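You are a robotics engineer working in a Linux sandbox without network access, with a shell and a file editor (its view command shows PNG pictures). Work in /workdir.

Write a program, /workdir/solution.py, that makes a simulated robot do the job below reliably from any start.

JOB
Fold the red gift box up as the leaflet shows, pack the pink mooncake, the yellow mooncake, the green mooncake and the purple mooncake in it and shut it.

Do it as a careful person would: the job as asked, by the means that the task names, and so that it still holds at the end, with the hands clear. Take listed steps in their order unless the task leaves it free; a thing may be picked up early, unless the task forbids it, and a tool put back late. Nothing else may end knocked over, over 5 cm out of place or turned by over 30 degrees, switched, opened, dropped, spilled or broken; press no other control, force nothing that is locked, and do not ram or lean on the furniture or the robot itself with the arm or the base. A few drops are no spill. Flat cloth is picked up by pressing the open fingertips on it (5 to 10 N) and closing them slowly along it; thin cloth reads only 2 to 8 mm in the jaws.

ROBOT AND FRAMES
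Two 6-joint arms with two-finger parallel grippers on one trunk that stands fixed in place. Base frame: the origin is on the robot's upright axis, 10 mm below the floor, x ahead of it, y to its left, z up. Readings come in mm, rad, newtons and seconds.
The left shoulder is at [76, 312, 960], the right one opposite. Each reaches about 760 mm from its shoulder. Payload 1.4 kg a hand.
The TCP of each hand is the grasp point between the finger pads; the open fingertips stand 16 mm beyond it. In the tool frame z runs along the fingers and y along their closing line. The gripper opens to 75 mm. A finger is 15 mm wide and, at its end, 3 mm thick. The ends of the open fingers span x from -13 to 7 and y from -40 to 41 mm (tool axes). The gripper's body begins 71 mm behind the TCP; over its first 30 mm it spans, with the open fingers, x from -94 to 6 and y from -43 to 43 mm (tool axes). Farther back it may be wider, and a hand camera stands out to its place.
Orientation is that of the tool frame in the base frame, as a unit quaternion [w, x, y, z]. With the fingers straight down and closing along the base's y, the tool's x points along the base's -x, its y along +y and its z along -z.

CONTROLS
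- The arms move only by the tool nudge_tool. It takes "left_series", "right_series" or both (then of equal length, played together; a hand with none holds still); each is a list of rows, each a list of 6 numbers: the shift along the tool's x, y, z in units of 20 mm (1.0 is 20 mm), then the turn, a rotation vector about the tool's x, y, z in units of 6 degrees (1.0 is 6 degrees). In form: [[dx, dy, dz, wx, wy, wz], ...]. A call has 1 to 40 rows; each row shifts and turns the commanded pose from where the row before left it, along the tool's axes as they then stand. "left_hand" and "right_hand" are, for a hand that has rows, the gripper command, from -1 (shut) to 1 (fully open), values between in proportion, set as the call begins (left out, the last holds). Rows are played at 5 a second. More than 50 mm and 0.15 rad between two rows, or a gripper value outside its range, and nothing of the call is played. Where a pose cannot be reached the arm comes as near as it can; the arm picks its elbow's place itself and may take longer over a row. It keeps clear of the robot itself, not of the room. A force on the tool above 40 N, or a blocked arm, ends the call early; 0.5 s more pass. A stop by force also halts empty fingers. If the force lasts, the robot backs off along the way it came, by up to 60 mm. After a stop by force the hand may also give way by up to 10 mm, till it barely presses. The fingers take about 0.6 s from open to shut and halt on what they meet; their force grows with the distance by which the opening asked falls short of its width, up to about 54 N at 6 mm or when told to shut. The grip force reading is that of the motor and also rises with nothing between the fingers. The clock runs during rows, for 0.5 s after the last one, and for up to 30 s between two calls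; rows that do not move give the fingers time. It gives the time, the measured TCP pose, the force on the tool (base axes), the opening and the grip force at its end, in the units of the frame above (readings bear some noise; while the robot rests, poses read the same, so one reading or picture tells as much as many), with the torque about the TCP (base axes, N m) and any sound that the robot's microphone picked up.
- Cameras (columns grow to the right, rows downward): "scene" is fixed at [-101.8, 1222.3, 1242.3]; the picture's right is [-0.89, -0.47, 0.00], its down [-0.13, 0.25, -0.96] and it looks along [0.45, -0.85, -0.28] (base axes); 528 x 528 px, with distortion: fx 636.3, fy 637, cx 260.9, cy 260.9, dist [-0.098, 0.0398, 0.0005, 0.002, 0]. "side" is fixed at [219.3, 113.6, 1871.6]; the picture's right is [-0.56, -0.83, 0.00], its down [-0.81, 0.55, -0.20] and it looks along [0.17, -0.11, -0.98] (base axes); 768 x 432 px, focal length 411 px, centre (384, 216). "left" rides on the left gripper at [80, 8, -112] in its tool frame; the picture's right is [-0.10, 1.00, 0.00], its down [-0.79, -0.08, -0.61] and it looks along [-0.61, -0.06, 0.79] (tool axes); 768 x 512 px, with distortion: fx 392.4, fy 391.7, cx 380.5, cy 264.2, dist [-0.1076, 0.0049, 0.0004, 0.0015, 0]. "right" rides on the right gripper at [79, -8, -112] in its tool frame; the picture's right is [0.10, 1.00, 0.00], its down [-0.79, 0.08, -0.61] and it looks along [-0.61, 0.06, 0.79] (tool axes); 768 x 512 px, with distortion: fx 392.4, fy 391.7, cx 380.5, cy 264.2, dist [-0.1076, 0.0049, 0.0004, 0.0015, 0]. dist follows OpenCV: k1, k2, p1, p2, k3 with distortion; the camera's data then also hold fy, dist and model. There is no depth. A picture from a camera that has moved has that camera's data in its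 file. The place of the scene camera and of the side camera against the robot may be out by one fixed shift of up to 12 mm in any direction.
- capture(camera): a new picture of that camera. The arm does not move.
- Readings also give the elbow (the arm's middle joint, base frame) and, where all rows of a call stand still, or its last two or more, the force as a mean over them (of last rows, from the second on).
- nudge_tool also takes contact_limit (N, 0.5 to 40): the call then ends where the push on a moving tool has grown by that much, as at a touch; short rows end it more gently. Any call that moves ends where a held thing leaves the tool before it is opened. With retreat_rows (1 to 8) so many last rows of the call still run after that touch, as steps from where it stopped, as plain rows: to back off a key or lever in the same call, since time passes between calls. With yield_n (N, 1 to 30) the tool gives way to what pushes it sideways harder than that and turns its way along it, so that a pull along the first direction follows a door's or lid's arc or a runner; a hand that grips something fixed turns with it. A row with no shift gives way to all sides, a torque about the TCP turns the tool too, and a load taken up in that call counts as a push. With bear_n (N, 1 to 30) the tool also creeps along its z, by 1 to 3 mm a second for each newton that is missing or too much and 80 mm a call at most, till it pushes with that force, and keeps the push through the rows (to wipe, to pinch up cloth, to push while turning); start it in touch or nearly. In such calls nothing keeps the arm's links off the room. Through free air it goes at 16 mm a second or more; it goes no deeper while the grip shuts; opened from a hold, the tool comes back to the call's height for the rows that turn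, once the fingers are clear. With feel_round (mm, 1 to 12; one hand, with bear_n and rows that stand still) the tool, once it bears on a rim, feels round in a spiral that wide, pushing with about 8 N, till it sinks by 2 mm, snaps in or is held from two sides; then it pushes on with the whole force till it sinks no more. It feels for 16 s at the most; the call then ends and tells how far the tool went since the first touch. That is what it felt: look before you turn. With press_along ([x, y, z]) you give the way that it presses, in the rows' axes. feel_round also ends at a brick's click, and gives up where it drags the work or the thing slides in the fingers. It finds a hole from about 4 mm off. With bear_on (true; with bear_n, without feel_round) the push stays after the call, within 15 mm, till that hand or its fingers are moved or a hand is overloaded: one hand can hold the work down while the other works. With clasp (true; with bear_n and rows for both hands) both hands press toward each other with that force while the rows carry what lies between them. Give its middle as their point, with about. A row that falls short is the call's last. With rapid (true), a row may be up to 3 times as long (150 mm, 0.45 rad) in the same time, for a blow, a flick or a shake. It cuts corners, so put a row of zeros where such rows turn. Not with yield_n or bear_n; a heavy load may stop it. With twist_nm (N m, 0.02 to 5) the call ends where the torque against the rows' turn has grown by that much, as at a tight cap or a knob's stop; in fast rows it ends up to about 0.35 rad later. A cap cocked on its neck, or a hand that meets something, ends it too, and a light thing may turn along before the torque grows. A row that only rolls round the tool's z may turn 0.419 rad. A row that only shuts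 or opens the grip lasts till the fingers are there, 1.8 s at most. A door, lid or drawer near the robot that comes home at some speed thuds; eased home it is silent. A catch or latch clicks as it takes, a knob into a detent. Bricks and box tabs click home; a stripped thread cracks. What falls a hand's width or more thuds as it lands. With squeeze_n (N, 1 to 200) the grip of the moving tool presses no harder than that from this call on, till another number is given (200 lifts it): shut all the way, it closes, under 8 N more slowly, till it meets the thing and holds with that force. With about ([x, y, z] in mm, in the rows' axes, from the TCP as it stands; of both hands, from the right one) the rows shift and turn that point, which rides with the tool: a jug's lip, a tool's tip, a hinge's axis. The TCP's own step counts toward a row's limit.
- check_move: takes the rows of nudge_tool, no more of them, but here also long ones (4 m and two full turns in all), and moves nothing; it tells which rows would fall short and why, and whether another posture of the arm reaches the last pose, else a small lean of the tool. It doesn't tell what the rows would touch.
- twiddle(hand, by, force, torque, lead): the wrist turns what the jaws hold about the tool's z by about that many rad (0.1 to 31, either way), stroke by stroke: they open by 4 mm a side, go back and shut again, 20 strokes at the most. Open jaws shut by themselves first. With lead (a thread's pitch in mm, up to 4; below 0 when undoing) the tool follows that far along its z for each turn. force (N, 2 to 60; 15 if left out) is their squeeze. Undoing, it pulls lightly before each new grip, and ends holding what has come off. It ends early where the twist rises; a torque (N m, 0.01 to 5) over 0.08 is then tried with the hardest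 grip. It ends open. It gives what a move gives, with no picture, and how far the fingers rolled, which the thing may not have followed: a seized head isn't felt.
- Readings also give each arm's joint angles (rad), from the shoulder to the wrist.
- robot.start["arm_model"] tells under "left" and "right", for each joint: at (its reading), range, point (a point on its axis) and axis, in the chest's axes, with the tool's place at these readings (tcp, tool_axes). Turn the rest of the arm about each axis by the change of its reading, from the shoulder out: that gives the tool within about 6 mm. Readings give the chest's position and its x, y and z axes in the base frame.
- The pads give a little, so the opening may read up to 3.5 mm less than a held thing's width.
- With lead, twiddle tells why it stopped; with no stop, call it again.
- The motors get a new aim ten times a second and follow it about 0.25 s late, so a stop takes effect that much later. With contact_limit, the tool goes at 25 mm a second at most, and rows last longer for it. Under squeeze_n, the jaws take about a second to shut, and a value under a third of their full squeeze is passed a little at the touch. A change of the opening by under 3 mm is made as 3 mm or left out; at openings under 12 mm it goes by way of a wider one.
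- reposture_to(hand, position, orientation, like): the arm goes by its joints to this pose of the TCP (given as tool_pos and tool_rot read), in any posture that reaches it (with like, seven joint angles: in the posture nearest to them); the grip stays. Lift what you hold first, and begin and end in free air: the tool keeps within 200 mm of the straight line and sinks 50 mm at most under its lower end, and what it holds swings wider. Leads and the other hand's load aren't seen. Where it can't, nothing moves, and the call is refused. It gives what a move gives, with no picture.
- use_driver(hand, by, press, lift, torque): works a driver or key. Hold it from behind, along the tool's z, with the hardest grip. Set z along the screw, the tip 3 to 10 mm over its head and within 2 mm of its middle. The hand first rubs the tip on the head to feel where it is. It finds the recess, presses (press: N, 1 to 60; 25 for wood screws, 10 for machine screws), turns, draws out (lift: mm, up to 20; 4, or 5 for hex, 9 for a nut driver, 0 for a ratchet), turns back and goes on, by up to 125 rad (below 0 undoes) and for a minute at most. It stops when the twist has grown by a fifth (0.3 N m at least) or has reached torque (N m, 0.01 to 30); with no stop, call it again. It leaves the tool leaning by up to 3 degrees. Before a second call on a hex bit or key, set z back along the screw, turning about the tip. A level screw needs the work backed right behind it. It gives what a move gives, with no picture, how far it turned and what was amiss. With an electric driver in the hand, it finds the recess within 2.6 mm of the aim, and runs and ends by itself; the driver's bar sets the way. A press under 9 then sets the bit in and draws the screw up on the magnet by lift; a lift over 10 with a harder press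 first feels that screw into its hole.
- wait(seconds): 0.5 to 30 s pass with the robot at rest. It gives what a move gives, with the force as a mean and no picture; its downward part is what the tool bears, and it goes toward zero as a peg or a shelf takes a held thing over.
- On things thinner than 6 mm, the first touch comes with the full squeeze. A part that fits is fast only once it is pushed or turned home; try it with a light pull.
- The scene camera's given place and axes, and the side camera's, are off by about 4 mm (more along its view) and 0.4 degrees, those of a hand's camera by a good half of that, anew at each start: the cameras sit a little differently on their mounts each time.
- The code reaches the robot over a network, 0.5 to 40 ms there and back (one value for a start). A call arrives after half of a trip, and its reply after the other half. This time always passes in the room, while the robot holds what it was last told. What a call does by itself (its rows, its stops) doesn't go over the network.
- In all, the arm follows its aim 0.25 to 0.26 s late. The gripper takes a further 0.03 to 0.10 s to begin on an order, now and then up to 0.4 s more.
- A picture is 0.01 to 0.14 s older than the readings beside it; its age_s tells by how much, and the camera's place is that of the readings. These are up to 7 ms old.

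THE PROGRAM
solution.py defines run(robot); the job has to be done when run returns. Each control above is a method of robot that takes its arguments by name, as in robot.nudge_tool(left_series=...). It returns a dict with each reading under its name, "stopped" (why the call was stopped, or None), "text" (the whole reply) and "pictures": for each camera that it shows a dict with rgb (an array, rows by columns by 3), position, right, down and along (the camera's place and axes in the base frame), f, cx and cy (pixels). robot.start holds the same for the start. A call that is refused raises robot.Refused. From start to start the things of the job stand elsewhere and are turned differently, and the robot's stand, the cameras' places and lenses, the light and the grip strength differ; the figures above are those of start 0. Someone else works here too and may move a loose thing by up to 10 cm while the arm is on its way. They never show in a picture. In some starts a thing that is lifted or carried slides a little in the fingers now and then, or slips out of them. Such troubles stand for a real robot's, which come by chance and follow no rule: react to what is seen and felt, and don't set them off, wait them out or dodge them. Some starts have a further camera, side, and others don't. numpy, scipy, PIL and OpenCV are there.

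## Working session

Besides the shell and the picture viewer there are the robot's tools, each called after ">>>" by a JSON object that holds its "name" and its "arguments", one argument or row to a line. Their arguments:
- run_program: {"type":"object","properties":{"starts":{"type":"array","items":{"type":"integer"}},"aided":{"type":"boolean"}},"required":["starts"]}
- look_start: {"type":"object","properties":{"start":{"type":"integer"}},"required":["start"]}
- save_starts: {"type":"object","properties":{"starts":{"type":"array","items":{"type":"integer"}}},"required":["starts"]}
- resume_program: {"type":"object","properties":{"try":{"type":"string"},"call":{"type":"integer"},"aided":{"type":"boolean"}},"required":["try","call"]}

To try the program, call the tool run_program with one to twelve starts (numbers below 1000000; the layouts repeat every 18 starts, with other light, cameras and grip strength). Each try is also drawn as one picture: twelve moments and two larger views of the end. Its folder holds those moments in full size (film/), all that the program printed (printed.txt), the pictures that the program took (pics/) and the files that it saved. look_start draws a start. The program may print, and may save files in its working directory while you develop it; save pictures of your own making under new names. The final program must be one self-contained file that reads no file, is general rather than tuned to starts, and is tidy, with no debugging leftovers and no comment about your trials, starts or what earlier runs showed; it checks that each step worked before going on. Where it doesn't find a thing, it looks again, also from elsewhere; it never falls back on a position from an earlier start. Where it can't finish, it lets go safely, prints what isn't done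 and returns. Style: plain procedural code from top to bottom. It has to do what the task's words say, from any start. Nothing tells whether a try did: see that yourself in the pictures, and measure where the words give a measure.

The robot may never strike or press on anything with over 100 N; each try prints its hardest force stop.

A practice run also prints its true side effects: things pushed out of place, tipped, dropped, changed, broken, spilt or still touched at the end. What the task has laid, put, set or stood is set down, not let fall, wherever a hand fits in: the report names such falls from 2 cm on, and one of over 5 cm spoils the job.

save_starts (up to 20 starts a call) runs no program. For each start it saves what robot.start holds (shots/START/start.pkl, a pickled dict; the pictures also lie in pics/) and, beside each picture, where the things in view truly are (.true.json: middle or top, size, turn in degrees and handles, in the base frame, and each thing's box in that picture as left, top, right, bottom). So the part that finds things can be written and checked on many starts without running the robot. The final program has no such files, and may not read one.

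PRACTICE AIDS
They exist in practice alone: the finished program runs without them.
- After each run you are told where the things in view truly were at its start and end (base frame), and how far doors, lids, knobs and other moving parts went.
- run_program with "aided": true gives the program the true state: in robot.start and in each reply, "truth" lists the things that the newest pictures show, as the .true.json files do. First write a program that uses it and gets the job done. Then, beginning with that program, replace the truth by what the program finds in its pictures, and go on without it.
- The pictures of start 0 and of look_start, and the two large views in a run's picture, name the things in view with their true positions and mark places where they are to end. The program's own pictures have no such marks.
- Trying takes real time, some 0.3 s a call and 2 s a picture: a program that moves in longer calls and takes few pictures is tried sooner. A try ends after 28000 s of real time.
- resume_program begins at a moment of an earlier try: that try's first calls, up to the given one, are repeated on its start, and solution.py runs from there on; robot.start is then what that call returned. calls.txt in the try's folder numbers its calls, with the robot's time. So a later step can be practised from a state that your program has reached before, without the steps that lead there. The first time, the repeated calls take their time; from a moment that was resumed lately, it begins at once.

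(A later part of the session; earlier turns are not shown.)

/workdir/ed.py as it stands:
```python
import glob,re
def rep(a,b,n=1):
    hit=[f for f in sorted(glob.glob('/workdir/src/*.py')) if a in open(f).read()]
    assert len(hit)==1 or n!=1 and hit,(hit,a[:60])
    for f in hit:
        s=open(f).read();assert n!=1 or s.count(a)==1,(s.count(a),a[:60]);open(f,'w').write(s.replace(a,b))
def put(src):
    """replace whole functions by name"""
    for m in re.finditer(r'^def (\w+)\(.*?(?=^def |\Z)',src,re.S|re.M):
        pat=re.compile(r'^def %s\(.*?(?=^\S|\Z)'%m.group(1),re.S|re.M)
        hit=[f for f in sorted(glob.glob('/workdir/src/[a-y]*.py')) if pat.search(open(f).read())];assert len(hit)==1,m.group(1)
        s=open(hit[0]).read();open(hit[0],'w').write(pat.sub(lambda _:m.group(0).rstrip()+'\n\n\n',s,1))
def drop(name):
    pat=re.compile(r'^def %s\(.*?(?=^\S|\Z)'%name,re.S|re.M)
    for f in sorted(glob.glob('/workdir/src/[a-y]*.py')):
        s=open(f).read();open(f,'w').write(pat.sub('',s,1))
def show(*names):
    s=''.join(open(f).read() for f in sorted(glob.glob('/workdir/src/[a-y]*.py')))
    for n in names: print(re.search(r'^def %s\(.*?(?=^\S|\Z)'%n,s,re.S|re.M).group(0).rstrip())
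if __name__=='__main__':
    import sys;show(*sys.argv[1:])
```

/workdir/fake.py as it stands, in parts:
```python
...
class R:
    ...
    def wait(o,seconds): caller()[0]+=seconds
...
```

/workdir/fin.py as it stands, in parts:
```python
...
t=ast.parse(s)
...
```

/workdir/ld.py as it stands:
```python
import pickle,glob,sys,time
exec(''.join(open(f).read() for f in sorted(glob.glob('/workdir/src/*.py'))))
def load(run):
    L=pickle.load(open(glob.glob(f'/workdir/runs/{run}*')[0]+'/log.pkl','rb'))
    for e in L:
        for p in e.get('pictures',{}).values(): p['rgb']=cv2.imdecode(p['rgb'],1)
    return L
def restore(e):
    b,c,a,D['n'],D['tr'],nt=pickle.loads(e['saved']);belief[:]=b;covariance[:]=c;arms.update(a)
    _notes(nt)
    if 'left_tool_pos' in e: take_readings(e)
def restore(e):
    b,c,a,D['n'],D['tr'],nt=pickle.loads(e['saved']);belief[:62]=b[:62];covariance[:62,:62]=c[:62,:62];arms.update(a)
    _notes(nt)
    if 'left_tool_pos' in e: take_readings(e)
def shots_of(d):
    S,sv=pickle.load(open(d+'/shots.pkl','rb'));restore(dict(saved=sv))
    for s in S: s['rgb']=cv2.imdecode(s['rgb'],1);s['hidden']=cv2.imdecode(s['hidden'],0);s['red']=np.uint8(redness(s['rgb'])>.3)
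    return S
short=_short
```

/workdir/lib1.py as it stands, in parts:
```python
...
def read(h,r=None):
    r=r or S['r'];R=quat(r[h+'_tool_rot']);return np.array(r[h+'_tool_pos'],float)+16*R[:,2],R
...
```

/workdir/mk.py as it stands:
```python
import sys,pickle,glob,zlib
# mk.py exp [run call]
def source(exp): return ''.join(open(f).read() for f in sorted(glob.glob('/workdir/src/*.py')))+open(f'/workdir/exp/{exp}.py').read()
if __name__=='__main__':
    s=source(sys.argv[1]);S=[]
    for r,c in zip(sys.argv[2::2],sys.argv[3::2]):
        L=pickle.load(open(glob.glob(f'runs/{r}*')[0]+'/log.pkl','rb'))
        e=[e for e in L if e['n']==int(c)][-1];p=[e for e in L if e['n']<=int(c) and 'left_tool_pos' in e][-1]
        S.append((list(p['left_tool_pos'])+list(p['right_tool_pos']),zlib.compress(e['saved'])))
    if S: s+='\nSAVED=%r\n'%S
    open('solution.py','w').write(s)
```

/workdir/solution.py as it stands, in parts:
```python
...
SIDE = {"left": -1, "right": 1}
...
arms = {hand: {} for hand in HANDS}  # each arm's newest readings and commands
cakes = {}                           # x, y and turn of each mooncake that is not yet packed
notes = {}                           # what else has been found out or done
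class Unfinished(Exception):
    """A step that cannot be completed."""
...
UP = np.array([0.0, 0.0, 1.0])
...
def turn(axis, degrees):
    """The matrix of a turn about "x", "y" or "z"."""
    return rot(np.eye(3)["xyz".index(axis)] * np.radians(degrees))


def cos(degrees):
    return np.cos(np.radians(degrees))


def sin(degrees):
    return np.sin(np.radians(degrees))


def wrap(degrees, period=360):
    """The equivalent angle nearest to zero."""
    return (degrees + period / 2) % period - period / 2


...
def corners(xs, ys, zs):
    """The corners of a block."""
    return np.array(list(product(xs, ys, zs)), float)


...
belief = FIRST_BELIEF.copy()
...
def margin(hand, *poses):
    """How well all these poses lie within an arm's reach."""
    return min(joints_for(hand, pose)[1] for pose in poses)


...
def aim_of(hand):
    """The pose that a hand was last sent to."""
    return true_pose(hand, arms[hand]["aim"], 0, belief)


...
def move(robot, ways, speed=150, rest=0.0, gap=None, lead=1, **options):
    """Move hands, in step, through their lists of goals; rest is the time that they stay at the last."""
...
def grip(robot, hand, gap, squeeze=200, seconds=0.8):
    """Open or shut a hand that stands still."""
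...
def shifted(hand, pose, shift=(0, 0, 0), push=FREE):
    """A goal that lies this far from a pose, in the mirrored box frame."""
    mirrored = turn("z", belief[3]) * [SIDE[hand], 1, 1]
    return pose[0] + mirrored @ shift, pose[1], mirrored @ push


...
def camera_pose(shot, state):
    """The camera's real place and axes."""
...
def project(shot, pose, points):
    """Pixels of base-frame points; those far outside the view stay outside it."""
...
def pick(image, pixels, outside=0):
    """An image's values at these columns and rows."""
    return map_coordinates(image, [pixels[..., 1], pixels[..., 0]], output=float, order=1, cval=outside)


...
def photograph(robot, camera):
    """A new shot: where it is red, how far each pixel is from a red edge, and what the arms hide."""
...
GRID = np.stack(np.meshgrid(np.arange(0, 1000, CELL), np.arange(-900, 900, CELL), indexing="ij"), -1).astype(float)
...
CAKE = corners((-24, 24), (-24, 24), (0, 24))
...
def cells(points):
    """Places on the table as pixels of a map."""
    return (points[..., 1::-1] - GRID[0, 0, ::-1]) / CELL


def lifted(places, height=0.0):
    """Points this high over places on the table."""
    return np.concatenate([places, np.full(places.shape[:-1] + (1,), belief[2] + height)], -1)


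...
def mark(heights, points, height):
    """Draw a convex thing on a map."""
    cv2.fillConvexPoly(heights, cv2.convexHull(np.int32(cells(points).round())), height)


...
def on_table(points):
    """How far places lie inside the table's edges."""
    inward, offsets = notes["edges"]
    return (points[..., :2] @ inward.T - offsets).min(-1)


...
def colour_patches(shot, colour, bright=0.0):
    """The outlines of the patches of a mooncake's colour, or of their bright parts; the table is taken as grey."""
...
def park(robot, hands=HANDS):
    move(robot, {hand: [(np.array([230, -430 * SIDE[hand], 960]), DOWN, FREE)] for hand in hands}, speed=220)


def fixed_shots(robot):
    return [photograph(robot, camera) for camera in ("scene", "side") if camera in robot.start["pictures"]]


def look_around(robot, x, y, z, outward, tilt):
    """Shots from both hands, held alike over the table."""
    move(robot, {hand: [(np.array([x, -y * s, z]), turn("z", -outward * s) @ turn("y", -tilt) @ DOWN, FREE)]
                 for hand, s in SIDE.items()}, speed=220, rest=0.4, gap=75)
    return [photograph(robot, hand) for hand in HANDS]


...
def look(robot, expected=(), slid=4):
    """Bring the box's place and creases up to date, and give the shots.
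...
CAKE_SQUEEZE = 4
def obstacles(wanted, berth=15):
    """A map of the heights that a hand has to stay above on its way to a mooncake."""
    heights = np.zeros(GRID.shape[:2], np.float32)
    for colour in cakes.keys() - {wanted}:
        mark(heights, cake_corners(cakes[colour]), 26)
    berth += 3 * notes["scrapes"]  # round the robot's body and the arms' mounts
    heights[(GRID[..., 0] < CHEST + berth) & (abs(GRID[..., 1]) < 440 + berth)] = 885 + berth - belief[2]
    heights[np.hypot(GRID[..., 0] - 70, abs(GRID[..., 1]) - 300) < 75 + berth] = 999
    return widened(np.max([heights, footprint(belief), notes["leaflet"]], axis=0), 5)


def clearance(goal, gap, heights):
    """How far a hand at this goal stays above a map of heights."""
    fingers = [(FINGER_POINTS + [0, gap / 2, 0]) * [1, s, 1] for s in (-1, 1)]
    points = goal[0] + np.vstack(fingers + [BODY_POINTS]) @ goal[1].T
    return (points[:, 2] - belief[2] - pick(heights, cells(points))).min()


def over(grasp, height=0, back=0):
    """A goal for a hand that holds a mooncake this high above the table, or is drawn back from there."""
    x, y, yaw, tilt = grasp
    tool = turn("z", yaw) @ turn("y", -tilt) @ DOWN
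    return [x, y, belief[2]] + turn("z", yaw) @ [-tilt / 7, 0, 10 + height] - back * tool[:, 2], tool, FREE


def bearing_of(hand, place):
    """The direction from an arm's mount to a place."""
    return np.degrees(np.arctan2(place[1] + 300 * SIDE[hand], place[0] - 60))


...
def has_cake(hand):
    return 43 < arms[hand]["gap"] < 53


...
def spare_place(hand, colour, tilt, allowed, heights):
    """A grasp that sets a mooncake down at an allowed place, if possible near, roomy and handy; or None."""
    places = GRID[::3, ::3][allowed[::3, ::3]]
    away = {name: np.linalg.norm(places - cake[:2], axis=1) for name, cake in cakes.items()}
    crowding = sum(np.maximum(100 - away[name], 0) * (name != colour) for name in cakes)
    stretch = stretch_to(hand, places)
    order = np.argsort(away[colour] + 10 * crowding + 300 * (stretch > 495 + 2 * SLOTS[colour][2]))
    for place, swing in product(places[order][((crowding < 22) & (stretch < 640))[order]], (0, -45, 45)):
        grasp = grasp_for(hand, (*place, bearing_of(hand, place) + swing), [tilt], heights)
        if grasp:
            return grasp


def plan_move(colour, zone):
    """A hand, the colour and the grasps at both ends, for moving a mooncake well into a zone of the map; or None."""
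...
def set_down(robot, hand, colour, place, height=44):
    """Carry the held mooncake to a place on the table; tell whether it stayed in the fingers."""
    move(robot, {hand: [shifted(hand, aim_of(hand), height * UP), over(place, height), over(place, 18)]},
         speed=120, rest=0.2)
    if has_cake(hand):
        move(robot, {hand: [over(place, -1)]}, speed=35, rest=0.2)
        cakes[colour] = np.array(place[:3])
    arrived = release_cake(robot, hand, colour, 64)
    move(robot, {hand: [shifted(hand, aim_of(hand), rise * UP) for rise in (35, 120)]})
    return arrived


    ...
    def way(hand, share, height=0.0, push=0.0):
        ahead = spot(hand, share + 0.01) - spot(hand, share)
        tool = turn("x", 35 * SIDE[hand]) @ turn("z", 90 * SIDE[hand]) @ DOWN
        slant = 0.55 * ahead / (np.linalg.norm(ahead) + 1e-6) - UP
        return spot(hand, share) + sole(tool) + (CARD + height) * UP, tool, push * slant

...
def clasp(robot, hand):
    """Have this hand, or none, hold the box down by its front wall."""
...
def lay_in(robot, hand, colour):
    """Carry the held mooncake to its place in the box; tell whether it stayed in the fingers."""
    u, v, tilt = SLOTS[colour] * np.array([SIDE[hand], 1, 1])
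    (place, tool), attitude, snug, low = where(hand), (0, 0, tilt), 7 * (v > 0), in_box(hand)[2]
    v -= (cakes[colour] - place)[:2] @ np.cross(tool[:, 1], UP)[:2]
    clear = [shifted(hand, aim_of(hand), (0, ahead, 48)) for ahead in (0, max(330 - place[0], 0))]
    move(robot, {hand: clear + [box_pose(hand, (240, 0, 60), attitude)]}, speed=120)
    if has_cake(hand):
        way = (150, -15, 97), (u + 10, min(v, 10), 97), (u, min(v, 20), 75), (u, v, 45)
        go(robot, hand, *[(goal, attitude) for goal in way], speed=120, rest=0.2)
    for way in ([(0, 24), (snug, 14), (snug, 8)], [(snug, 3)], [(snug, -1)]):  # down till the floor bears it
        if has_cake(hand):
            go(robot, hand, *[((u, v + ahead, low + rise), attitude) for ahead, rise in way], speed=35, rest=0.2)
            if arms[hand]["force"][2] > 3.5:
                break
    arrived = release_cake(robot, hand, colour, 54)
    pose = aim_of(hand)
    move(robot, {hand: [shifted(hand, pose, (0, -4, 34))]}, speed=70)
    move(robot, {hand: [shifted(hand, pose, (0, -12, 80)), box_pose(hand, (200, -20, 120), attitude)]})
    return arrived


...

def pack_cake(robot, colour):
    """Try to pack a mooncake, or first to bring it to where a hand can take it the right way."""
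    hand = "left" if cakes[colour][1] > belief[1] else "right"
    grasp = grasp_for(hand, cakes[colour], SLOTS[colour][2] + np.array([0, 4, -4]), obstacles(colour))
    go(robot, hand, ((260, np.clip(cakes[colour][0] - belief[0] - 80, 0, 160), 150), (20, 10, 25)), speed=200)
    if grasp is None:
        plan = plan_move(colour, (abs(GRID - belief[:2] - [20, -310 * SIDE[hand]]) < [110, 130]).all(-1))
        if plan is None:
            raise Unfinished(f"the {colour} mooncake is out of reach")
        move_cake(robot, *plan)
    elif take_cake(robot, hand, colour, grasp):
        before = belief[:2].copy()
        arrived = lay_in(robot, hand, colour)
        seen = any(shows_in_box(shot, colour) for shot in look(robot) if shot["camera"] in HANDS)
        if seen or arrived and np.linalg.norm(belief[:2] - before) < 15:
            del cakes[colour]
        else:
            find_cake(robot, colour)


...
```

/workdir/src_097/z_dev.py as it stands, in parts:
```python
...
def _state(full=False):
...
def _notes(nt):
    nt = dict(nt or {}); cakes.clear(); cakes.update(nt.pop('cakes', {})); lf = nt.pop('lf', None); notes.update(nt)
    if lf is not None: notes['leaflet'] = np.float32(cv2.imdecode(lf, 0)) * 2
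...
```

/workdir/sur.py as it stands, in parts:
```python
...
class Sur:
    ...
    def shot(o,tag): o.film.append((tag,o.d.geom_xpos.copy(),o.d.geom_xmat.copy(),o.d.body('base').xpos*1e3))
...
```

```bash
cd /workdir && cp -r src src_100; grep -n "CAKE\b" src/*.py; sed -n 40,135p src/e_place.py; sed -n 88,104p src/c_look.py; python3 ed.py mark; grep -h "STEP packing" runs/097_start30[0-5]/out.txt | cut -c1-330
```

```text
src/b_table.py:8:CAKE = corners((-24, 24), (-24, 24), (0, 24))
src/b_table.py:94:    return CAKE @ turn("z", -cake[2]) + [cake[0], cake[1], belief[2]]
src/b_table.py:129:        pixels = project(shot, pose, lifted(places, CAKE[part, 2].mean()))
        x, y, heading = between(stage, range(len(stages)), stages)
        swept = swept + footprint(np.r_[x, y, belief[2], heading, belief[4:]])
    ahead, aside = GRID[..., 0] - FAR, GRID[..., 1] - stages[-1, 1]
    left, right = (np.interp(ahead, (-110, -80, 110, 140), (285, 350, 350, by_lid)) for by_lid in (235, 285))
    return (distance_from(swept > 0) > 40) & ((aside > left) | (aside < -right))


def next_move():
    """How to move a mooncake out of the way, or else to where the other hand can take it on; or None."""
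    safe, bare = out_of_the_way(), widened(footprint(belief), 20) == 0
    shared = bare & (stretch_to("left", GRID) < 640) & (stretch_to("right", GRID) < 640)
    say('awkward', [colour for colour in cakes if pick(safe, cells(cakes[colour][None]))[0] < 0.5])
    for zone, colour in product((safe, safe | shared), sorted(cakes, key=lambda name: cakes[name][0])):
        plan = pick(zone, cells(cakes[colour][None]))[0] < 0.5 and plan_move(colour, zone)
        if plan:
            return plan


def make_room(robot):
    """Move the mooncakes that are in the way."""
    for _ in range(12):
        plan = next_move()
        if plan is None:
            return
        move_cake(robot, *plan)


def too_far():
    """The mooncakes that lie beyond where a hand can grasp them."""
    return [colour for colour, cake in cakes.items()
            if min(stretch_to(hand, cake) for hand in HANDS) > 620 and not plan_move(colour, out_of_the_way())]


def sweep_nearer(robot, colour):
    """With the side of the outstretched fingers, push a far mooncake inward and toward the robot."""
    cake = cakes[colour]
    hand = "left" if cake[1] > 0 else "right"
    s, bearing, stretch = SIDE[hand], bearing_of(hand, cake), stretch_to(hand, cake)

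    def beside(aside, height):
        swing = turn("z", bearing + np.degrees(s * aside / stretch))
        place = [60, -300 * s, belief[2]] + swing @ [min(stretch + 8 - aside / 3, 747), 0, height]
        return place, swing @ turn("y", -58) @ DOWN @ turn("z", 90 * s), FREE

    if min(clearance(beside(aside, 25), 0, notes["leaflet"]) for aside in (-55, 0, 50)) > 0:
        move(robot, {hand: [beside(-55, 120), beside(-55, 45)]}, gap=0, rest=0.2)
        move(robot, {hand: [beside(-55, 17), beside(-25, 17), beside(50, 17), beside(42, 45)]}, speed=35)
        move(robot, {hand: [beside(40, 120)]})
        park(robot, [hand])
        find_cake(robot, colour)


def drag(robot, x, y, heading):
    """Slide the blank over the table under a fingertip of each hand."""
    swing, start, shift = wrap(heading - belief[3]), belief[:3].copy(), np.r_[x, y, belief[2]] - belief[:3]

    def spot(hand, share):
        return start + share * shift + turn("z", swing * (share - 0.5)) @ [0, -108 * SIDE[hand], 0]

    def way(hand, share, height=0.0, push=0.0):
        ahead = spot(hand, share + 0.01) - spot(hand, share)
        tool = turn("x", 35 * SIDE[hand]) @ turn("z", 90 * SIDE[hand]) @ DOWN
        slant = 0.55 * ahead / (np.linalg.norm(ahead) + 1e-6) - UP
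        return spot(hand, share) + sole(tool) + (CARD + height) * UP, tool, push * slant

    move(robot, {hand: [way(hand, 0, 100), way(hand, 0, 14)] for hand in HANDS}, gap=0, rest=0.2)
    move(robot, {hand: [way(hand, 0, -2), (*way(hand, 0)[:2], -9 * UP)] for hand in HANDS}, speed=35)
    move(robot, {hand: [way(hand, share, 0, 9) for share in np.linspace(0, 1, 7)] for hand in HANDS}, speed=70)
    move(robot, {hand: [(*where(hand), -8 * UP), way(hand, 1, 4), way(hand, 1, 60)] for hand in HANDS})
    belief[PLACE] = x, y, wrap(heading)


def lies_in_place():
    return (np.abs(wrap(route()[0] - belief[PLACE])) < [12, 20, 5]).all()


def lay_ready(robot):
    """Bring the blank before the robot, lid away from it, and the mooncakes to either side."""
    look(robot)
    make_room(robot)
    for _ in until(lambda: lies_in_place() and not too_far(), 14, "the things could not be laid ready"):
        if lies_in_place():
            sweep_nearer(robot, too_far()[0])
        else:
            drag(robot, *route()[0])
        keep_track(look(robot, slid=20))
        make_room(robot)
    x, y, heading = work_place()
    notes["place"] = max(x, FAR), y, heading




def find_things(robot):
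    """Find the blank, the table's edges, the leaflet and the mooncakes."""
    shots = survey(robot)
    first = next(shot for shot in shots if shot["camera"] == "scene")
    if agreement(photograph(robot, "scene"), belief)[0] < agreement(first, belief)[0] - 0.2:
        say('   RESURVEY')
        shots = survey(robot)  # the blank was moved meanwhile
    find_table(shots)
    for colour in SLOTS:
        cakes[colour] = spot_cake(shots, colour)
        if cakes[colour] is None:
            find_cake(robot, colour)


def stand_by(robot, hands):
def mark(heights, points, height):
    """Draw a convex thing on a map."""
    cv2.fillConvexPoly(heights, cv2.convexHull(np.int32(cells(points).round())), height)
322 STEP packing the mooncakes t=0 BL=774,-22,880/-86 BW=89 FW=88 GM=521,348,760/-92 L=-15 LBE=90 LFE=90 LIW=99 LOW=90 LWT=80 PM=370,372,760/14 PM=557,-316,760/177 RBE=90 RFE=90 RGB=415,-6,751/-91t1 RIW=99 RLW=13 ROW=90 RWT=80 YM=434,-374,760/-102
332 STEP packing the mooncakes t=0 BL=837,-158,875/-92 BW=89 FW=88 GM=682,257,755/12 L=-16 LBE=90 LFE=90 LIW=94 LOW=90 LWT=86 PM=391,-436,755/-80 PM=549,253,755/86 RBE=90 RFE=90 RGB=399,-1,747/-89t3 RIW=93 RLW=15 ROW=90 RWT=86 YM=538,-384,755/-133
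322 STEP packing the mooncakes t=0 BL=797,-87,877/-95 BW=89 FW=88 GM=580,256,757/3 L=-16 LBE=90 LFE=90 LIW=99 LOW=90 LWT=80 PM=478,-470,757/40 PM=590,359,757/96 RBE=90 RFE=90 RGB=404,-1,748/-91t2 RIW=98 RLW=14 ROW=90 RWT=81 YM=574,-406,757/-102
306 STEP packing the mooncakes t=0 BL=807,-4,877/-87 BW=89 FW=89 GM=555,257,757/-4 L=-14 LBE=90 LFE=90 LIW=100 LOW=90 LWT=80 PM=542,-330,757/-94 PM=586,365,757/8 RBE=90 RFE=90 RGB=398,8,747/-90t1 RIW=95 RLW=14 ROW=90 RWT=84 YM=417,-377,757/32
327 STEP packing the mooncakes t=0 BW=89 FW=89 GM=596,255,757/-5 L=-16 LBE=90 LFE=90 LIW=98 LOW=90 LWT=81 PM=444,375,757/-169 PM=503,-376,757/81 RBE=90 RFE=90 RGB=393,-5,749/-91t2 RIW=99 RLW=14 ROW=90 RWT=80 YM=578,-303,757/-139
329 STEP packing the mooncakes t=0 BL=753,-326,881/-104 BW=89 FW=90 GM=535,-421,761/76 L=-15 LBE=90 LFE=90 LIW=97 LOW=90 LWT=82 PM=225,-467,761/-168 PM=435,-458,761/68 RBE=90 RFE=90 RGB=396,-10,753/-94t3 RIW=99 RLW=14 ROW=90 RWT=80 TF=-1 YM=454,-611,761/-156
```

```bash
cd /workdir && python3 - <<'E'
from ed import *
rep('cakes = {}                           # x, y and turn of each mooncake that is not yet packed','cakes = {}                           # x, y, turn and rise (0 if it lies flat) of each mooncake not yet packed')
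rep('CAKE = corners((-24, 24), (-24, 24), (0, 24))','CAKE = corners((-24, 24), (-24, 24), (-12, 12))')
put('''
def cake_corners(x, y, yaw, rise=0, lean=0):
    return CAKE @ turn("y", -lean) @ turn("z", -yaw) + [x, y, belief[2] + 12 + rise]

def sightings(shot, colour, perched):
    """Each way in which a mooncake, or else its lit top, would look like a patch; with its blur in mm."""
    pose, found = camera_pose(shot, belief), []
    places = GRID[(on_table(GRID) > 0) & (notes["leaflet"] < 40) & (np.linalg.norm(GRID, axis=-1) < 900)]
    ways = np.array([cos(np.arange(0, 360, 15)), sin(np.arange(0, 360, 15))])
    guesses = [(yaw, 12, 25) for yaw in range(0, 360, 45)] if perched else [(10,), (40,), (70,)]

    def misses(cake, part, extent):
        apart = (project(shot, pose, cake_corners(*cake)[part]) @ ways).max(0) - extent
        return apart - np.clip(apart.mean(), -1.5, 1.5) * (not perched)

    for bright, part in ((0, slice(None)), (0.7, slice(1, None, 2))):
        pixels = project(shot, pose, lifted(places, 12 + CAKE[part, 2].mean()))
        for outline in colour_patches(shot, colour, bright):
            extent = (outline @ ways).max(0)
            size, middle = extent.mean(), (outline.min(0) + outline.max(0)) / 2
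            place = places[np.linalg.norm(pixels - middle, axis=1).argmin()]
            if np.abs(misses([*place, 0], part, extent)).max() < 0.6 * size:
                fits = [least_squares(misses, [*place, *guess], args=(part, extent), max_nfev=15) for guess in guesses]
                best = min(fits, key=lambda result: result.cost)
                cake, spread = np.r_[best.x, 0][:4], best.fun.std()
                if perched: say('      fit', colour, shot['camera'], bright, best.x, 'size %.0f std %.2f' % (size, spread))
                if spread < 0.4 + 0.035 * size and abs(best.fun.mean()) < 0.05 * size and perched == (4 < cake[3] < 34):
                    found.append((cake, 28 / size * (1 + bright + spread)))
        if found:
            break
    return found

def spot_cake(shots, colour, perched=False):
    """A mooncake as most shots show it, from the sharpest of them; or None. A perched one lies or leans on a thing."""
    seen = [sighting for shot in shots for sighting in sightings(shot, colour, perched)]
    if seen:
        groups = [[other for other in seen if np.linalg.norm((other[0] - cake)[:2]) < 35] for cake, _ in seen]
        group = max(groups, key=lambda group: sum(1 / blur for _, blur in group))
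        return min(group, key=lambda sighting: sighting[1])[0]

def find_cake(robot, colour):
    """Look for a mooncake all over the table. One that is very near another is taken to lean on it."""
    views = (350, 260, 1010, 0, 30), (300, 380, 980, 25, 10), (330, 200, 1040, -35, 10), (230, 430, 960, 0, 0)
    for perched, view in product((False, True), views):
        cake = spot_cake(look_around(robot, *view) + fixed_shots(robot), colour, perched)
        if cake is not None:
            if any(np.linalg.norm((cakes[other] - cake)[:2]) < 62 for other in cakes.keys() - {colour}):
                cake[3] = 12
            say('   FOUND', colour, perched, cake)
            cakes[colour] = cake
            return
    raise Unfinished(f"the {colour} mooncake was not found")

def grasp_for(hand, cake, tilts, heights, slant=0):
    """The first grasp with which a hand gets round a mooncake, by sides that are upright; or None."""
    yaws = cake[2] + np.arange(0, 360, 180 if cake[3] else 90)
    for tilt, yaw in product(tilts, sorted(yaws, key=lambda yaw: abs(wrap(yaw - bearing_of(hand, cake))))[:3]):
        grasp = (*cake[:2], yaw + slant, tilt)
        if margin(hand, over(grasp, cake[3])) > 0.02 and clearance(over(grasp, cake[3]), 70, heights) > 2:
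            return grasp

def watch_cake(robot, hand, colour):
    """Follow a mooncake with a hand's camera till it lies still; tell whether it is in view."""
    for _ in range(8):
        before, shots = cakes[colour], [photograph(robot, hand)]
        cake = spot_cake(shots, colour)
        if cake is None:
            cake = spot_cake(shots, colour, perched=True)
        say('   spot', colour, cake if cake is None else cake - cakes[colour])
        if cake is None:
            return False
        cakes[colour] = cake
        if np.linalg.norm((cake - before)[:2]) < 2:
            break
        robot.wait(seconds=0.5)
    return True

def take_cake(robot, hand, colour, grasp):
    """Take hold of a mooncake; tell whether that worked. If not, its place has been looked up again."""
    heights, believed = obstacles(colour), cakes[colour]
    back = next((back for back in (50, 25) if clearance(over(grasp, 15, back + 10), 70, heights) > 2), 0)
    high, low = (over(grasp, believed[3] + rise + (30 if back else 45), back) for rise in (60, 0))
    move(robot, {hand: [high, low]}, gap=70, squeeze_n=200, speed=200, rest=0.2)
    if watch_cake(robot, hand, colour):
        (x, y, _, rise), shift = cakes[colour], cakes[colour] - believed
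        swing = wrap(shift[2], 180 if 0 < rise < 19 else 90)
        if np.linalg.norm(shift[:2]) > 15 or abs(swing) > 12 or bool(rise) != bool(believed[3]):
            move(robot, {hand: [high]})
            return False
        grasp = (x, y, grasp[2] + swing, grasp[3])
        move(robot, {hand: [over(grasp, rise + 28), over(grasp, rise)]}, speed=50, rest=0.2)
        grip(robot, hand, 0, CAKE_SQUEEZE, 2.4)
        if has_cake(hand):
            arms[hand]["taken"] = colour, grasp
            return True
        grip(robot, hand, 75)
    move(robot, {hand: [over(grasp, believed[3] + 65), over(grasp, 140)]})
    find_cake(robot, colour)
    return False
''')
rep('''        cakes[colour] = spot_cake(shots, colour)
        if cakes[colour] is None:
            find_cake(robot, colour)''','''        cakes[colour] = spot_cake(shots, colour)
        if cakes[colour] is None:
            find_cake(robot, colour)''')
rep('mark(heights, cake_corners(cakes[colour]), 26)','mark(heights, cake_corners(*cakes[colour]), 50 if cakes[colour][3] else 26)')
rep('(*place, bearing_of(hand, place) + swing), [tilt], heights)','(*place, bearing_of(hand, place) + swing, 0), [tilt], heights)')
rep('cakes[colour] = np.array(place[:3])','cakes[colour] = np.r_[place[:3], 0]')
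rep('v -= (cakes[colour] - place)[:2] @','v -= (cakes[colour][:2] - place[:2]) @')
rep('''    if grasp is None:
        plan = plan_move(colour, (abs(GRID - belief[:2] - [20, -310 * SIDE[hand]]) < [110, 130]).all(-1))
        if plan is None:
''','''    if grasp is None or cakes[colour][3]:
        plan = plan_move(colour, (abs(GRID - belief[:2] - [20, -310 * SIDE[hand]]) < [110, 130]).all(-1))
        if plan is None:
            find_cake(robot, colour)
''')
rep('"""Try to pack a mooncake, or first to bring it to where a hand can take it the right way."""','"""Try to pack a mooncake, or first to lay it flat where a hand can take it the right way."""')
rep('''            pack_cake(robot, colour)''','''            pack_cake(robot, next((name for name in cakes if cakes[name][3]), colour))''')
rep('''    for zone, colour in product((safe, safe | shared), sorted(cakes, key=lambda name: cakes[name][0])):
        plan = pick(zone, cells(cakes[colour][None]))[0] < 0.5 and plan_move(colour, zone)''','''    order = sorted(cakes, key=lambda name: (-cakes[name][3], cakes[name][0]))
    for zone, colour in product((safe, safe | shared), order):
        plan = (cakes[colour][3] or pick(zone, cells(cakes[colour][None]))[0] < 0.5) and plan_move(colour, zone)''')
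rep("cakes.update(nt.pop('cakes', {}));","cakes.update({k: np.r_[v, 0][:4] for k, v in nt.pop('cakes', {}).items()});")
E
python3 ed.py cells turn look_around; grep -n "say(" fin.py | head
cat > exp/pr.py <<'E'
# drop one cake on another on purpose, then let the program sort it out
def spoil(robot, colour, under, off, dyaw):
    hand = "left" if cakes[colour][1] > belief[1] else "right"
    for _ in range(3):
        grasp = grasp_for(hand, cakes[colour], [35, 25, 42], obstacles(colour))
        if grasp and take_cake(robot, hand, colour, grasp): break
    else: return False
    p = cakes[under][:2] + off
    place = (*p, bearing_of(hand, p) + dyaw, grasp[3])
    move(robot, {hand: [shifted(hand, aim_of(hand), 44 * UP), over(place, 44)]}, speed=120, rest=0.2)
    arms[hand]['taken'] = None
    grip(robot, hand, 70)
    move(robot, {hand: [over(place, 140)]})
    find_cake(robot, colour)
    say(D['n'], 'SPOILT', colour, off, _state(True).split('RBE')[0].split('LWT')[1], [(n[:4], t['centre'], t['yaw'], t.get('tilt')) for n, t in D['tr'].items() if n.split()[0] in (colour, under)])
    return True
def main(robot):
    clasp(robot, None); look(robot); park(robot)
    rng = np.random.default_rng(SEED + int(cakes['pink'][0]))
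    for k in range(6):
        colour, under = [('pink', 'yellow'), ('green', 'purple'), ('yellow', 'pink'), ('purple', 'green')][k % 4]
        a = rng.uniform(0, 360); off = rng.uniform(*((10, 25) if k % 3 == 2 else (28, 48))) * np.array([cos(a), sin(a)])
        try:
            if not spoil(robot, colour, under, off, rng.uniform(-40, 40)): continue
            for i in range(7):
                if not cakes[colour][3]: break
                pack_cake(robot, colour)
            look_around(robot, 350, 260, 1010, 0, 30)
            say(D['n'], 'RESULT', colour, i, cakes[colour], [(n[:4], t['centre'], t['yaw'], t.get('tilt')) for n, t in D['tr'].items() if n.split()[0] in (colour, under)])
            park(robot)
        except Unfinished as e: say(D['n'], 'RESULT fail', e); park(robot)
SEED = 0
E
python3 mk.py pr 097_start300 322 && python3 -c "import ast;ast.parse(open('solution.py').read())"
```

```text
def cells(points):
    """Places on the table as pixels of a map."""
    return (points[..., 1::-1] - GRID[0, 0, ::-1]) / CELL
def turn(axis, degrees):
    """The matrix of a turn about "x", "y" or "z"."""
    return rot(np.eye(3)["xyz".index(axis)] * np.radians(degrees))
def look_around(robot, x, y, z, outward, tilt):
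    """Shots from both hands, held alike over the table."""
    move(robot, {hand: [(np.array([x, -y * s, z]), turn("z", -outward * s) @ turn("y", -tilt) @ DOWN, FREE)]
                 for hand, s in SIDE.items()}, speed=220, rest=0.4, gap=75)
    return [photograph(robot, hand) for hand in HANDS]
```

```bash
cd /workdir && python3 - <<'E'
from ed import *
rep('''        cakes[colour] = spot_cake(shots, colour)
        if cakes[colour] is None:
            find_cake(robot, colour)''','''        cake = spot_cake(shots, colour)
        if cake is None:
            find_cake(robot, colour)
        else:
            cakes[colour] = cake''')
E
python3 mk.py pr 097_start300 322
```

```text
(no output)
```

>>> {"name": "resume_program", "arguments": {
  "try": "097_start300",
  "call": 322,
  "aided": true
}}

```text
start 300: the program ran to its end; ended at 825 s after 224 calls; force stops 0; side effects: purple mooncake was let fall 5 cm into its place; picture: runs/101_start300/film.png
truly, at the start (base frame, mm): red gift box middle [325.0, -49.0, 749.0], turned -95.0 degrees; pink mooncake middle [542.0, -263.0, 760.0], turned -159.0 degrees; red gift box inside top [329.0, -49.0, 751.0], turned -95.0 degrees; yellow mooncake middle [437.0, -266.0, 760.0], turned -117.0 degrees; green mooncake middle [521.0, 348.0, 760.0], turned -92.0 degrees; purple mooncake middle [374.0, 293.0, 760.0], turned -5.0 degrees; red gift box left wall top middle [339.0, 100.0, 749.0], turned to 0.0 degrees (shut 90.0, open 0.0); red gift box left inner wall middle [342.0, 132.0, 749.0], turned to 0.0 degrees (shut 90.0, open 0.0); red gift box left outer wall middle [336.0, 68.0, 749.0], turned to 0.0 degrees (shut 90.0, open 0.0); red gift box left front ear middle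 [245.0, 72.0, 749.0], turned to -0.0 degrees (shut 90.0, open 0.0); red gift box left back ear middle [427.0, 55.0, 749.0], turned to 0.0 degrees (shut 90.0, open 0.0); red gift box right outer wall middle [314.0, -166.0, 749.0], turned to 0.0 degrees (shut 90.0, open 0.0); red gift box front wall middle [233.0, -40.0, 749.0], turned to 0.0 degrees (shut 90.0, open 0.0); red gift box right wall top middle [311.0, -198.0, 749.0], turned to 0.0 degrees (shut 90.0, open 0.0); red gift box right inner wall middle [308.0, -230.0, 749.0], turned to 0.0 degrees (shut 90.0, open 0.0); red gift box right front ear middle [223.0, -153.0, 749.0], turned to -0.0 degrees (shut 90.0, open 0.0)
truly, at the end (base frame, mm): red gift box middle [414.0, -6.0, 749.0], turned -90.0 degrees; pink mooncake middle [449.0, -337.0, 760.0], turned 163.0 degrees; red gift box inside top [418.0, -6.0, 751.0], turned -90.0 degrees; yellow mooncake middle [442.0, -324.0, 784.0], turned -154.0 degrees; green mooncake middle [395.0, 313.0, 772.0], turned -74.0 degrees; purple mooncake middle [490.0, 331.0, 760.0], turned -25.0 degrees; red gift box right wall top middle [414.0, -91.0, 808.0], turned to 80.0 degrees (shut 90.0, open 0.0); red gift box left front ear middle [378.0, 80.0, 778.0], turned to 89.6 degrees (shut 90.0, open 0.0); red gift box left wall top middle [414.0, 80.0, 808.0], turned to 80.2 degrees (shut 90.0, open 0.0); red gift box right outer wall middle [414.0, -94.0, 778.0], turned to 89.6 degrees (shut 90.0, open 0.0); red gift box right lid wing middle [491.0, -104.0, 870.0], turned to 12.8 degrees (shut 90.0, open 0.0); red gift box right inner wall middle [414.0, -87.0, 780.0], turned to 99.2 degrees (shut 90.0, open 0.0); red gift box left outer wall middle [415.0, 83.0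, 778.0], turned to 89.6 degrees (shut 90.0, open 0.0); red gift box left inner wall middle [414.0, 76.0, 780.0], turned to 98.9 degrees (shut 90.0, open 0.0); red gift box left lid wing middle [496.0, 93.0, 869.0], turned to 0.4 degrees (shut 90.0, open 0.0)
truly, parts that move: red gift box left wall top turns from 90 (shut) to 0 (open) degrees: 0 at the start, 0 to 98.3 on the way, 80.2 at the end; red gift box left inner wall turns from 90 (shut) to 0 (open) degrees: 0 at the start, 0 to 109.3 on the way, 98.9 at the end; red gift box left outer wall turns from 90 (shut) to 0 (open) degrees: 0 at the start, -0.1 to 90.5 on the way, 89.6 at the end; red gift box left front ear turns from 90 (shut) to 0 (open) degrees: -0 at the start, -0 to 150.6 on the way, 89.6 at the end; red gift box left back ear turns from 90 (shut) to 0 (open) degrees: 0 at the start, -41 to 139 on the way, 89.6 at the end; red gift box right outer wall turns from 90 (shut) to 0 (open) degrees: 0 at the start, 0 to 90.5 on the way, 89.6 at the end; red gift box front wall turns from 90 (shut) to 0 (open) degrees: 0 at the start, 0 to 127.1 on the way, 88.8 at the end; red gift box right wall top turns from 90 (shut) to 0 (open) degrees: 0 at the start, 0 to 98.3 on the way, 80 at the end
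```

```bash
cd /workdir && grep -v "look_ar\| park\|stand_b" runs/101_start300/out.txt | sed 's/e([^)]*)F([^)]*)//g; s/  */ /g' | cut -c1-200 | head -150
```

```text
323 clasp l(50 -70 25)g2.8/23 BL=774,-22,880/-86 BW=89 FW=89 GM=521,348,760/-92 L=-15 LBE=90 LFE=90 LIW=99 LOW=90 LWT=80 PM=370,372,760/14 PM=557,-316,760/177 RBE=90 RFE=90 RGB=415,-6,750/-90t1 RIW=99
324 grip l (45,) (49 -69 24) g44.4/0 
325 clasp l(199 -70 153)g44.4/0 
329 LOOK (41 87 100) e(0.6 -0.3 0.5)
331 take_ca r(309 105 78)g70.2/0 
 spot pink [-1.5 -0.9 -0.5 0. ]
333 take_ca r(311 132 7)g70.2/0 
334 grip r (0, 4, 2.4) (312 134 8) g47.6/7 
335 spoil r(339 21 51)g47.6/7 PM=440,-346,797/135t1 
336 grip r (70,) (339 20 49) g69.7/0 PM=447,-335,775/150t33 
337 spoil r(339 21 147)g69.7/0 
 FOUND pink False [ 451.4 -338.1 60.6 12. ]
345 SPOILT pink [ 6. 27.6] =80 PM=370,372,760/14 PM=447,-335,775/150t33 [('pink', [447.0, -335.0, 775.0], 150.0, 33), ('yell', [434.0, -375.0, 760.0], -102.0, 0)]
346 pack_ca r(260 0 150) 
347 take_ca r(346 28 99)g69.7/0 
 fit pink right 0 [ 446.1 -333.3 62.2 15. 36.9] size 51 std 4.11
 spot pink None
349 take_ca r(335 34 149)g69.7/0 
 FOUND pink False [ 451.4 -338.2 60.3 12. ]
367 pack_ca r(260 0 150) 
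368 take_ca r(346 28 99)g69.7/0 
 fit pink right 0 [ 446.5 -333.7 61.7 15.2 36.7] size 51 std 4.05
 fit pink right 0.7 [ 447. -337. 146.6 5.7 12.8] size 51 std 3.02
 spot pink None
370 take_ca r(335 34 149)g69.7/0 
 FOUND pink False [ 451.4 -338.1 60.6 12. ]
380 pack_ca r(260 0 150) 
381 take_ca r(346 28 99)g69.7/0 
 fit pink right 0 [ 445.4 -333.8 62.5 15.9 37.5] size 51 std 3.92
 fit pink right 0.7 [ 446.1 -336.3 147.1 5.4 12.4] size 51 std 2.92
 spot pink None
383 take_ca r(335 34 149)g69.7/0 
 FOUND pink False [ 451.4 -338.1 60.6 12. ]
393 pack_ca r(260 0 150) 
394 take_ca r(346 28 99)g69.7/0 
 fit pink right 0 [ 446.1 -333.5 242.1 14.9 -36.9] size 51 std 3.84
 fit pink right 0.7 [ 446.8 -336.4 146.9 5.1 12.3] size 51 std 2.90
 spot pink None
396 take_ca r(335 34 149)g69.7/0 
 FOUND pink False [ 451.4 -338.1 60.6 12. ]
406 pack_ca r(260 0 150) 
407 take_ca r(346 28 99)g69.7/0 
 fit pink right 0 [ 446. -333.5 62.2 15.1 37. ] size 52 std 3.92
 fit pink right 0.7 [ 446.6 -336.7 147.1 5.6 12.6] size 51 std 3.05
 spot pink None
409 take_ca r(335 34 149)g69.7/0 
 FOUND pink False [ 451.3 -338. 60.8 12. ]
419 pack_ca r(260 0 150) 
420 take_ca r(346 28 99)g69.7/0 
 fit pink right 0 [ 446.1 -333.9 62.5 15.8 37.6] size 52 std 3.89
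 fit pink right 0.7 [ 446.7 -336.6 147. 5.6 12.5] size 52 std 3.06
 spot pink None
422 take_ca r(335 34 149)g69.7/0 
 FOUND pink False [ 451.4 -338.1 60.6 12. ]
432 pack_ca r(260 0 150) 
433 take_ca r(346 28 99)g69.7/0 
 fit pink right 0 [ 445.8 -334.1 62.7 16.1 37.8] size 52 std 3.91
 fit pink right 0.7 [ 446.6 -336.5 147.2 5.5 12.5] size 52 std 2.97
 spot pink None
435 take_ca r(335 34 149)g69.7/0 
 FOUND pink False [ 451.6 -338.3 60. 12. ]
447 RESULT pink 6 [ 451.6 -338.3 60. 12. ] [('pink', [447.0, -335.0, 775.0], 150.0, 33), ('yell', [434.0, -375.0, 760.0], -102.0, 0)]
449 take_ca l(360 77 78)g70.4/0 
 spot green [ -5.3 -1.7 -91.3 0. ]
 spot green [-4. -0.5 89.2 0. ]
 spot green [ -0.1 0.1 -89.5 0. ]
455 take_ca l(358 96 7)g70.4/0 
456 grip l (0, 4, 2.4) (358 95 6) g47.6/7 
457 spoil l(348 -50 51)g47.6/8 GM=369,343,800/-50t1 
458 grip l (70,) (347 -52 50) g69.7/0 GM=387,320,773/-60t79 
459 spoil l(348 -50 147)g69.7/0 GM=389,316,772/-60t90 
 fit green left 0 [405.4 319.3 119.2 -6.3 89.6] size 32 std 0.86
 fit green right 0 [404.3 366. 302.9 -17.6 91.9] size 18 std 0.31
491 RESULT fail the green mooncake was not found
493 take_ca r(403 12 78)g69.7/0 
 spot yellow [-1.6 -2.9 -0.9 0. ]
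 spot yellow [-1.5 0.7 90. 0. ]
497 take_ca r(377 14 7)g69.7/0 
498 grip r (0, 4, 2.4) (375 19 7) g48.3/3 PM=448,-334,774/153t33 YM=437,-375,760/-101 
499 spoil r(317 37 51)g47.6/5 PM=450,-337,760/163 YM=456,-320,797/-152t41 
500 grip r (70,) (315 42 53) g69.7/0 YM=442,-324,784/-154 
501 spoil r(317 37 147)g69.7/0 
 FOUND yellow False [ 465.8 -324.6 26.1 12. ]
509 SPOILT yellow [ 6.5 18.9] =80 PM=370,372,760/15 PM=449,-337,760/163 [('pink', [449.0, -337.0, 760.0], 163.0, 0), ('yell', [442.0, -324.0, 784.0], -154.0, 0)]
510 pack_ca r(260 0 150) 
511 take_ca r(311 67 98)g69.7/0LIM-0.38 
 fit yellow right 0 [ 451.3 -324.4 295.8 20.2 -7.7] size 65 std 0.33
 spot yellow [-14.5 0.2 269.7 8.2]
 spot yellow [ -1.4 1.9 -269.8 -20.2]
 spot yellow [0. 0. 0. 0.]
517 take_ca r(311 67 158)g69.7/0LIM-0.38 
521 RESULT yellow 1 [ 449.8 -322.5 26. 0. ] [('pink', [449.0, -337.0, 760.0], 163.0, 0), ('yell', [442.0, -324.0, 784.0], -154.0, 0)]
523 take_ca l(379 -46 52)g69.7/0 
 spot purple [ 0.6 2.4 91.1 0. ]
 spot purple [-4.4 -1.1 -0. 0. ]
 spot purple [ 0.1 0. -90.1 0. ]
529 take_ca l(380 -49 7)g69.7/0 
530 grip l (0, 4, 2.4) (382 -52 3) g48.1/2 
531 spoil l(346 72 51)g47.6/6 GM=395,313,772/-74t90 PM=491,331,806/-24 
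532 grip l (70,) (344 70 50) g69.7/0 PM=490,331,760/-25 
533 spoil l(346 72 147)g69.7/0 
 FOUND purple False [491.6 335.8 64.5 12. ]
537 SPOILT purple [-24.6 -13.5] =80 PM=449,-337,760/163 PM=490,331,760/-25 [('gree', [395.0, 313.0, 772.0], -74.0, 90), ('purp', [490.0, 331.0, 760.0], -25.0, 0)]
538 pack_ca l(260 0 150) 
539 take_ca l(327 69 99)g69.7/0 
 spot purple [ -0.4 -1.2 -0.2 -12. ]
541 take_ca l(327 69 159)g69.7/0 
545 RESULT purple 1 [491.2 334.5 64.3 0. ] [('gree', [395.0, 313.0, 772.0], -74.0, 90), ('purp', [490.0, 331.0, 760.0], -25.0, 0)]
END t=825 BL=774,-22,880/-86 BW=89 FW=89 GM=395,313,772/-74t90 L=-15 LBE=90 LFE=90 LIW=99 LOW=90 LWT=80 PM=449,-337,760/163 PM=490,331,760/-25 RBE=90 RFE=90 RGB=414,-6,749/-90 RIW=99 RLW=13 ROW=90 RWT
```

```bash
cd /workdir && cat ov.py; python3 ed.py photograph fixed_shots footprint subdivide margin
```

```text
# ov.py run n[,n..] [cams] [h]: pictures of the look ending at call n, with the fitted outline
from ld import *
class _One:
    def __init__(o,p): o.p=p
    def capture(o,camera): return {'pictures':{camera:o.p}}
_photo=photograph
def develop(c,p): return _photo(_One(p),c)
def look_at(L,n):
    i=[k for k,e in enumerate(L) if e['n']==n][0];j=max(k for k in range(i) if 'look' in L[k]);nx=next((e for e in L[i+1:]),L[i])
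    S=[]
    for e in L[j+1:i+1]:
        if 'left_tool_pos' in e: restore(e)
        S+=[develop(c,p) for c,p in e['pictures'].items()]
    return S,L[j],nx
if __name__=='__main__':
    L=load(sys.argv[1]);rows=[];H=int(sys.argv[4]) if len(sys.argv)>4 else 340
    for n in map(int,sys.argv[2].split(',')):
        S,_,nx=look_at(L,n);st=pickle.loads(nx['saved'])[0];ims=[]
        for s in S:
            if len(sys.argv)>3 and s['camera'] not in sys.argv[3]: continue
            im=s['rgb'][...,::-1].copy();P=rim_pixels(s,st);z=1
            if s['camera'] not in HANDS:
                c=P.mean(0);z=3;M=np.array([[3,0,256-3*c[0]],[0,3,256-3*c[1]]]);im=cv2.warpAffine(im,M,(512,512));P=P*3+M[:,2]
            for p in P[outline_in_view(s,st)]: cv2.circle(im,tuple(np.int32(p).tolist()),1,(0,255,0),-1)
            ims.append(cv2.resize(im,None,fx=H/512,fy=H/512,interpolation=cv2.INTER_AREA))
        rows.append(np.hstack(ims))
    cv2.imwrite('v/m.png',np.vstack(rows))
def photograph(robot, camera):
    """A new shot: where it is red, how far each pixel is from a red edge, and what the arms hide."""
    shot = dict(robot.capture(camera=camera)["pictures"][camera], camera=camera)
    if camera in HANDS:
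        shot.update({key: arms[camera][key] for key in ("read", "joints", "drift")})
    shot["hidden"] = hidden_by_arms(shot)
    shot["red"] = red = np.uint8(redness(shot["rgb"]) > 0.3)
    outside, inside = (cv2.distanceTransform(mask, cv2.DIST_L2, 5) for mask in (1 - red, red))
    shot["edge"] = cv2.GaussianBlur(np.clip(outside - inside + red - 0.5, -200, 200).astype(np.float32), (0, 0), 1)
    vote = cv2.resize((2.0 * red - 1) * (1 - shot["hidden"]), None, fx=0.25, fy=0.25, interpolation=cv2.INTER_AREA)
    shot["vote"] = vote * (4 * np.linalg.norm(camera_pose(shot, belief)[0] - belief[:3]) / shot["f"]) ** 2
    return shot
def fixed_shots(robot):
    return [photograph(robot, camera) for camera in ("scene", "side") if camera in robot.start["pictures"]]
def footprint(state):
    """A map of how high the card stands over each place."""
    heights = np.zeros(GRID.shape[:2], np.float32)
    for face in sorted(placed(FACES, state), key=lambda face: face[:, 2].max()):
        mark(heights, face, face[:, 2].max() - state[2])
    return heights
def subdivide(ways, speed):
    """Fill in the hands' lists of goals, so that there is one for each fifth of a second."""
    fine = {hand: [(*aim_of(hand), arms[hand]["push"])] for hand in ways}
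    for goals in zip(*ways.values()):
        legs = {hand: (fine[hand][-1], eased(hand, *goal)) for hand, goal in zip(ways, goals)}
        count = max(max(steps_between(old, new, speed / 5, 0.12), int(np.linalg.norm(new[2] - old[2]) / 10) + 1,
                        int((old[0][2] - new[0][2]) / (SINKING / 5)) + 1) for old, new in legs.values())
        for hand, (old, new) in legs.items():
            fine[hand] += [(*blend(old, new, share), old[2] + (new[2] - old[2]) * share)
                           for share in np.linspace(0, 1, count + 1)[1:]]
    return {hand: goals[1:] for hand, goals in fine.items()}
def margin(hand, *poses):
    """How well all these poses lie within an arm's reach."""
    return min(joints_for(hand, pose)[1] for pose in poses)
```

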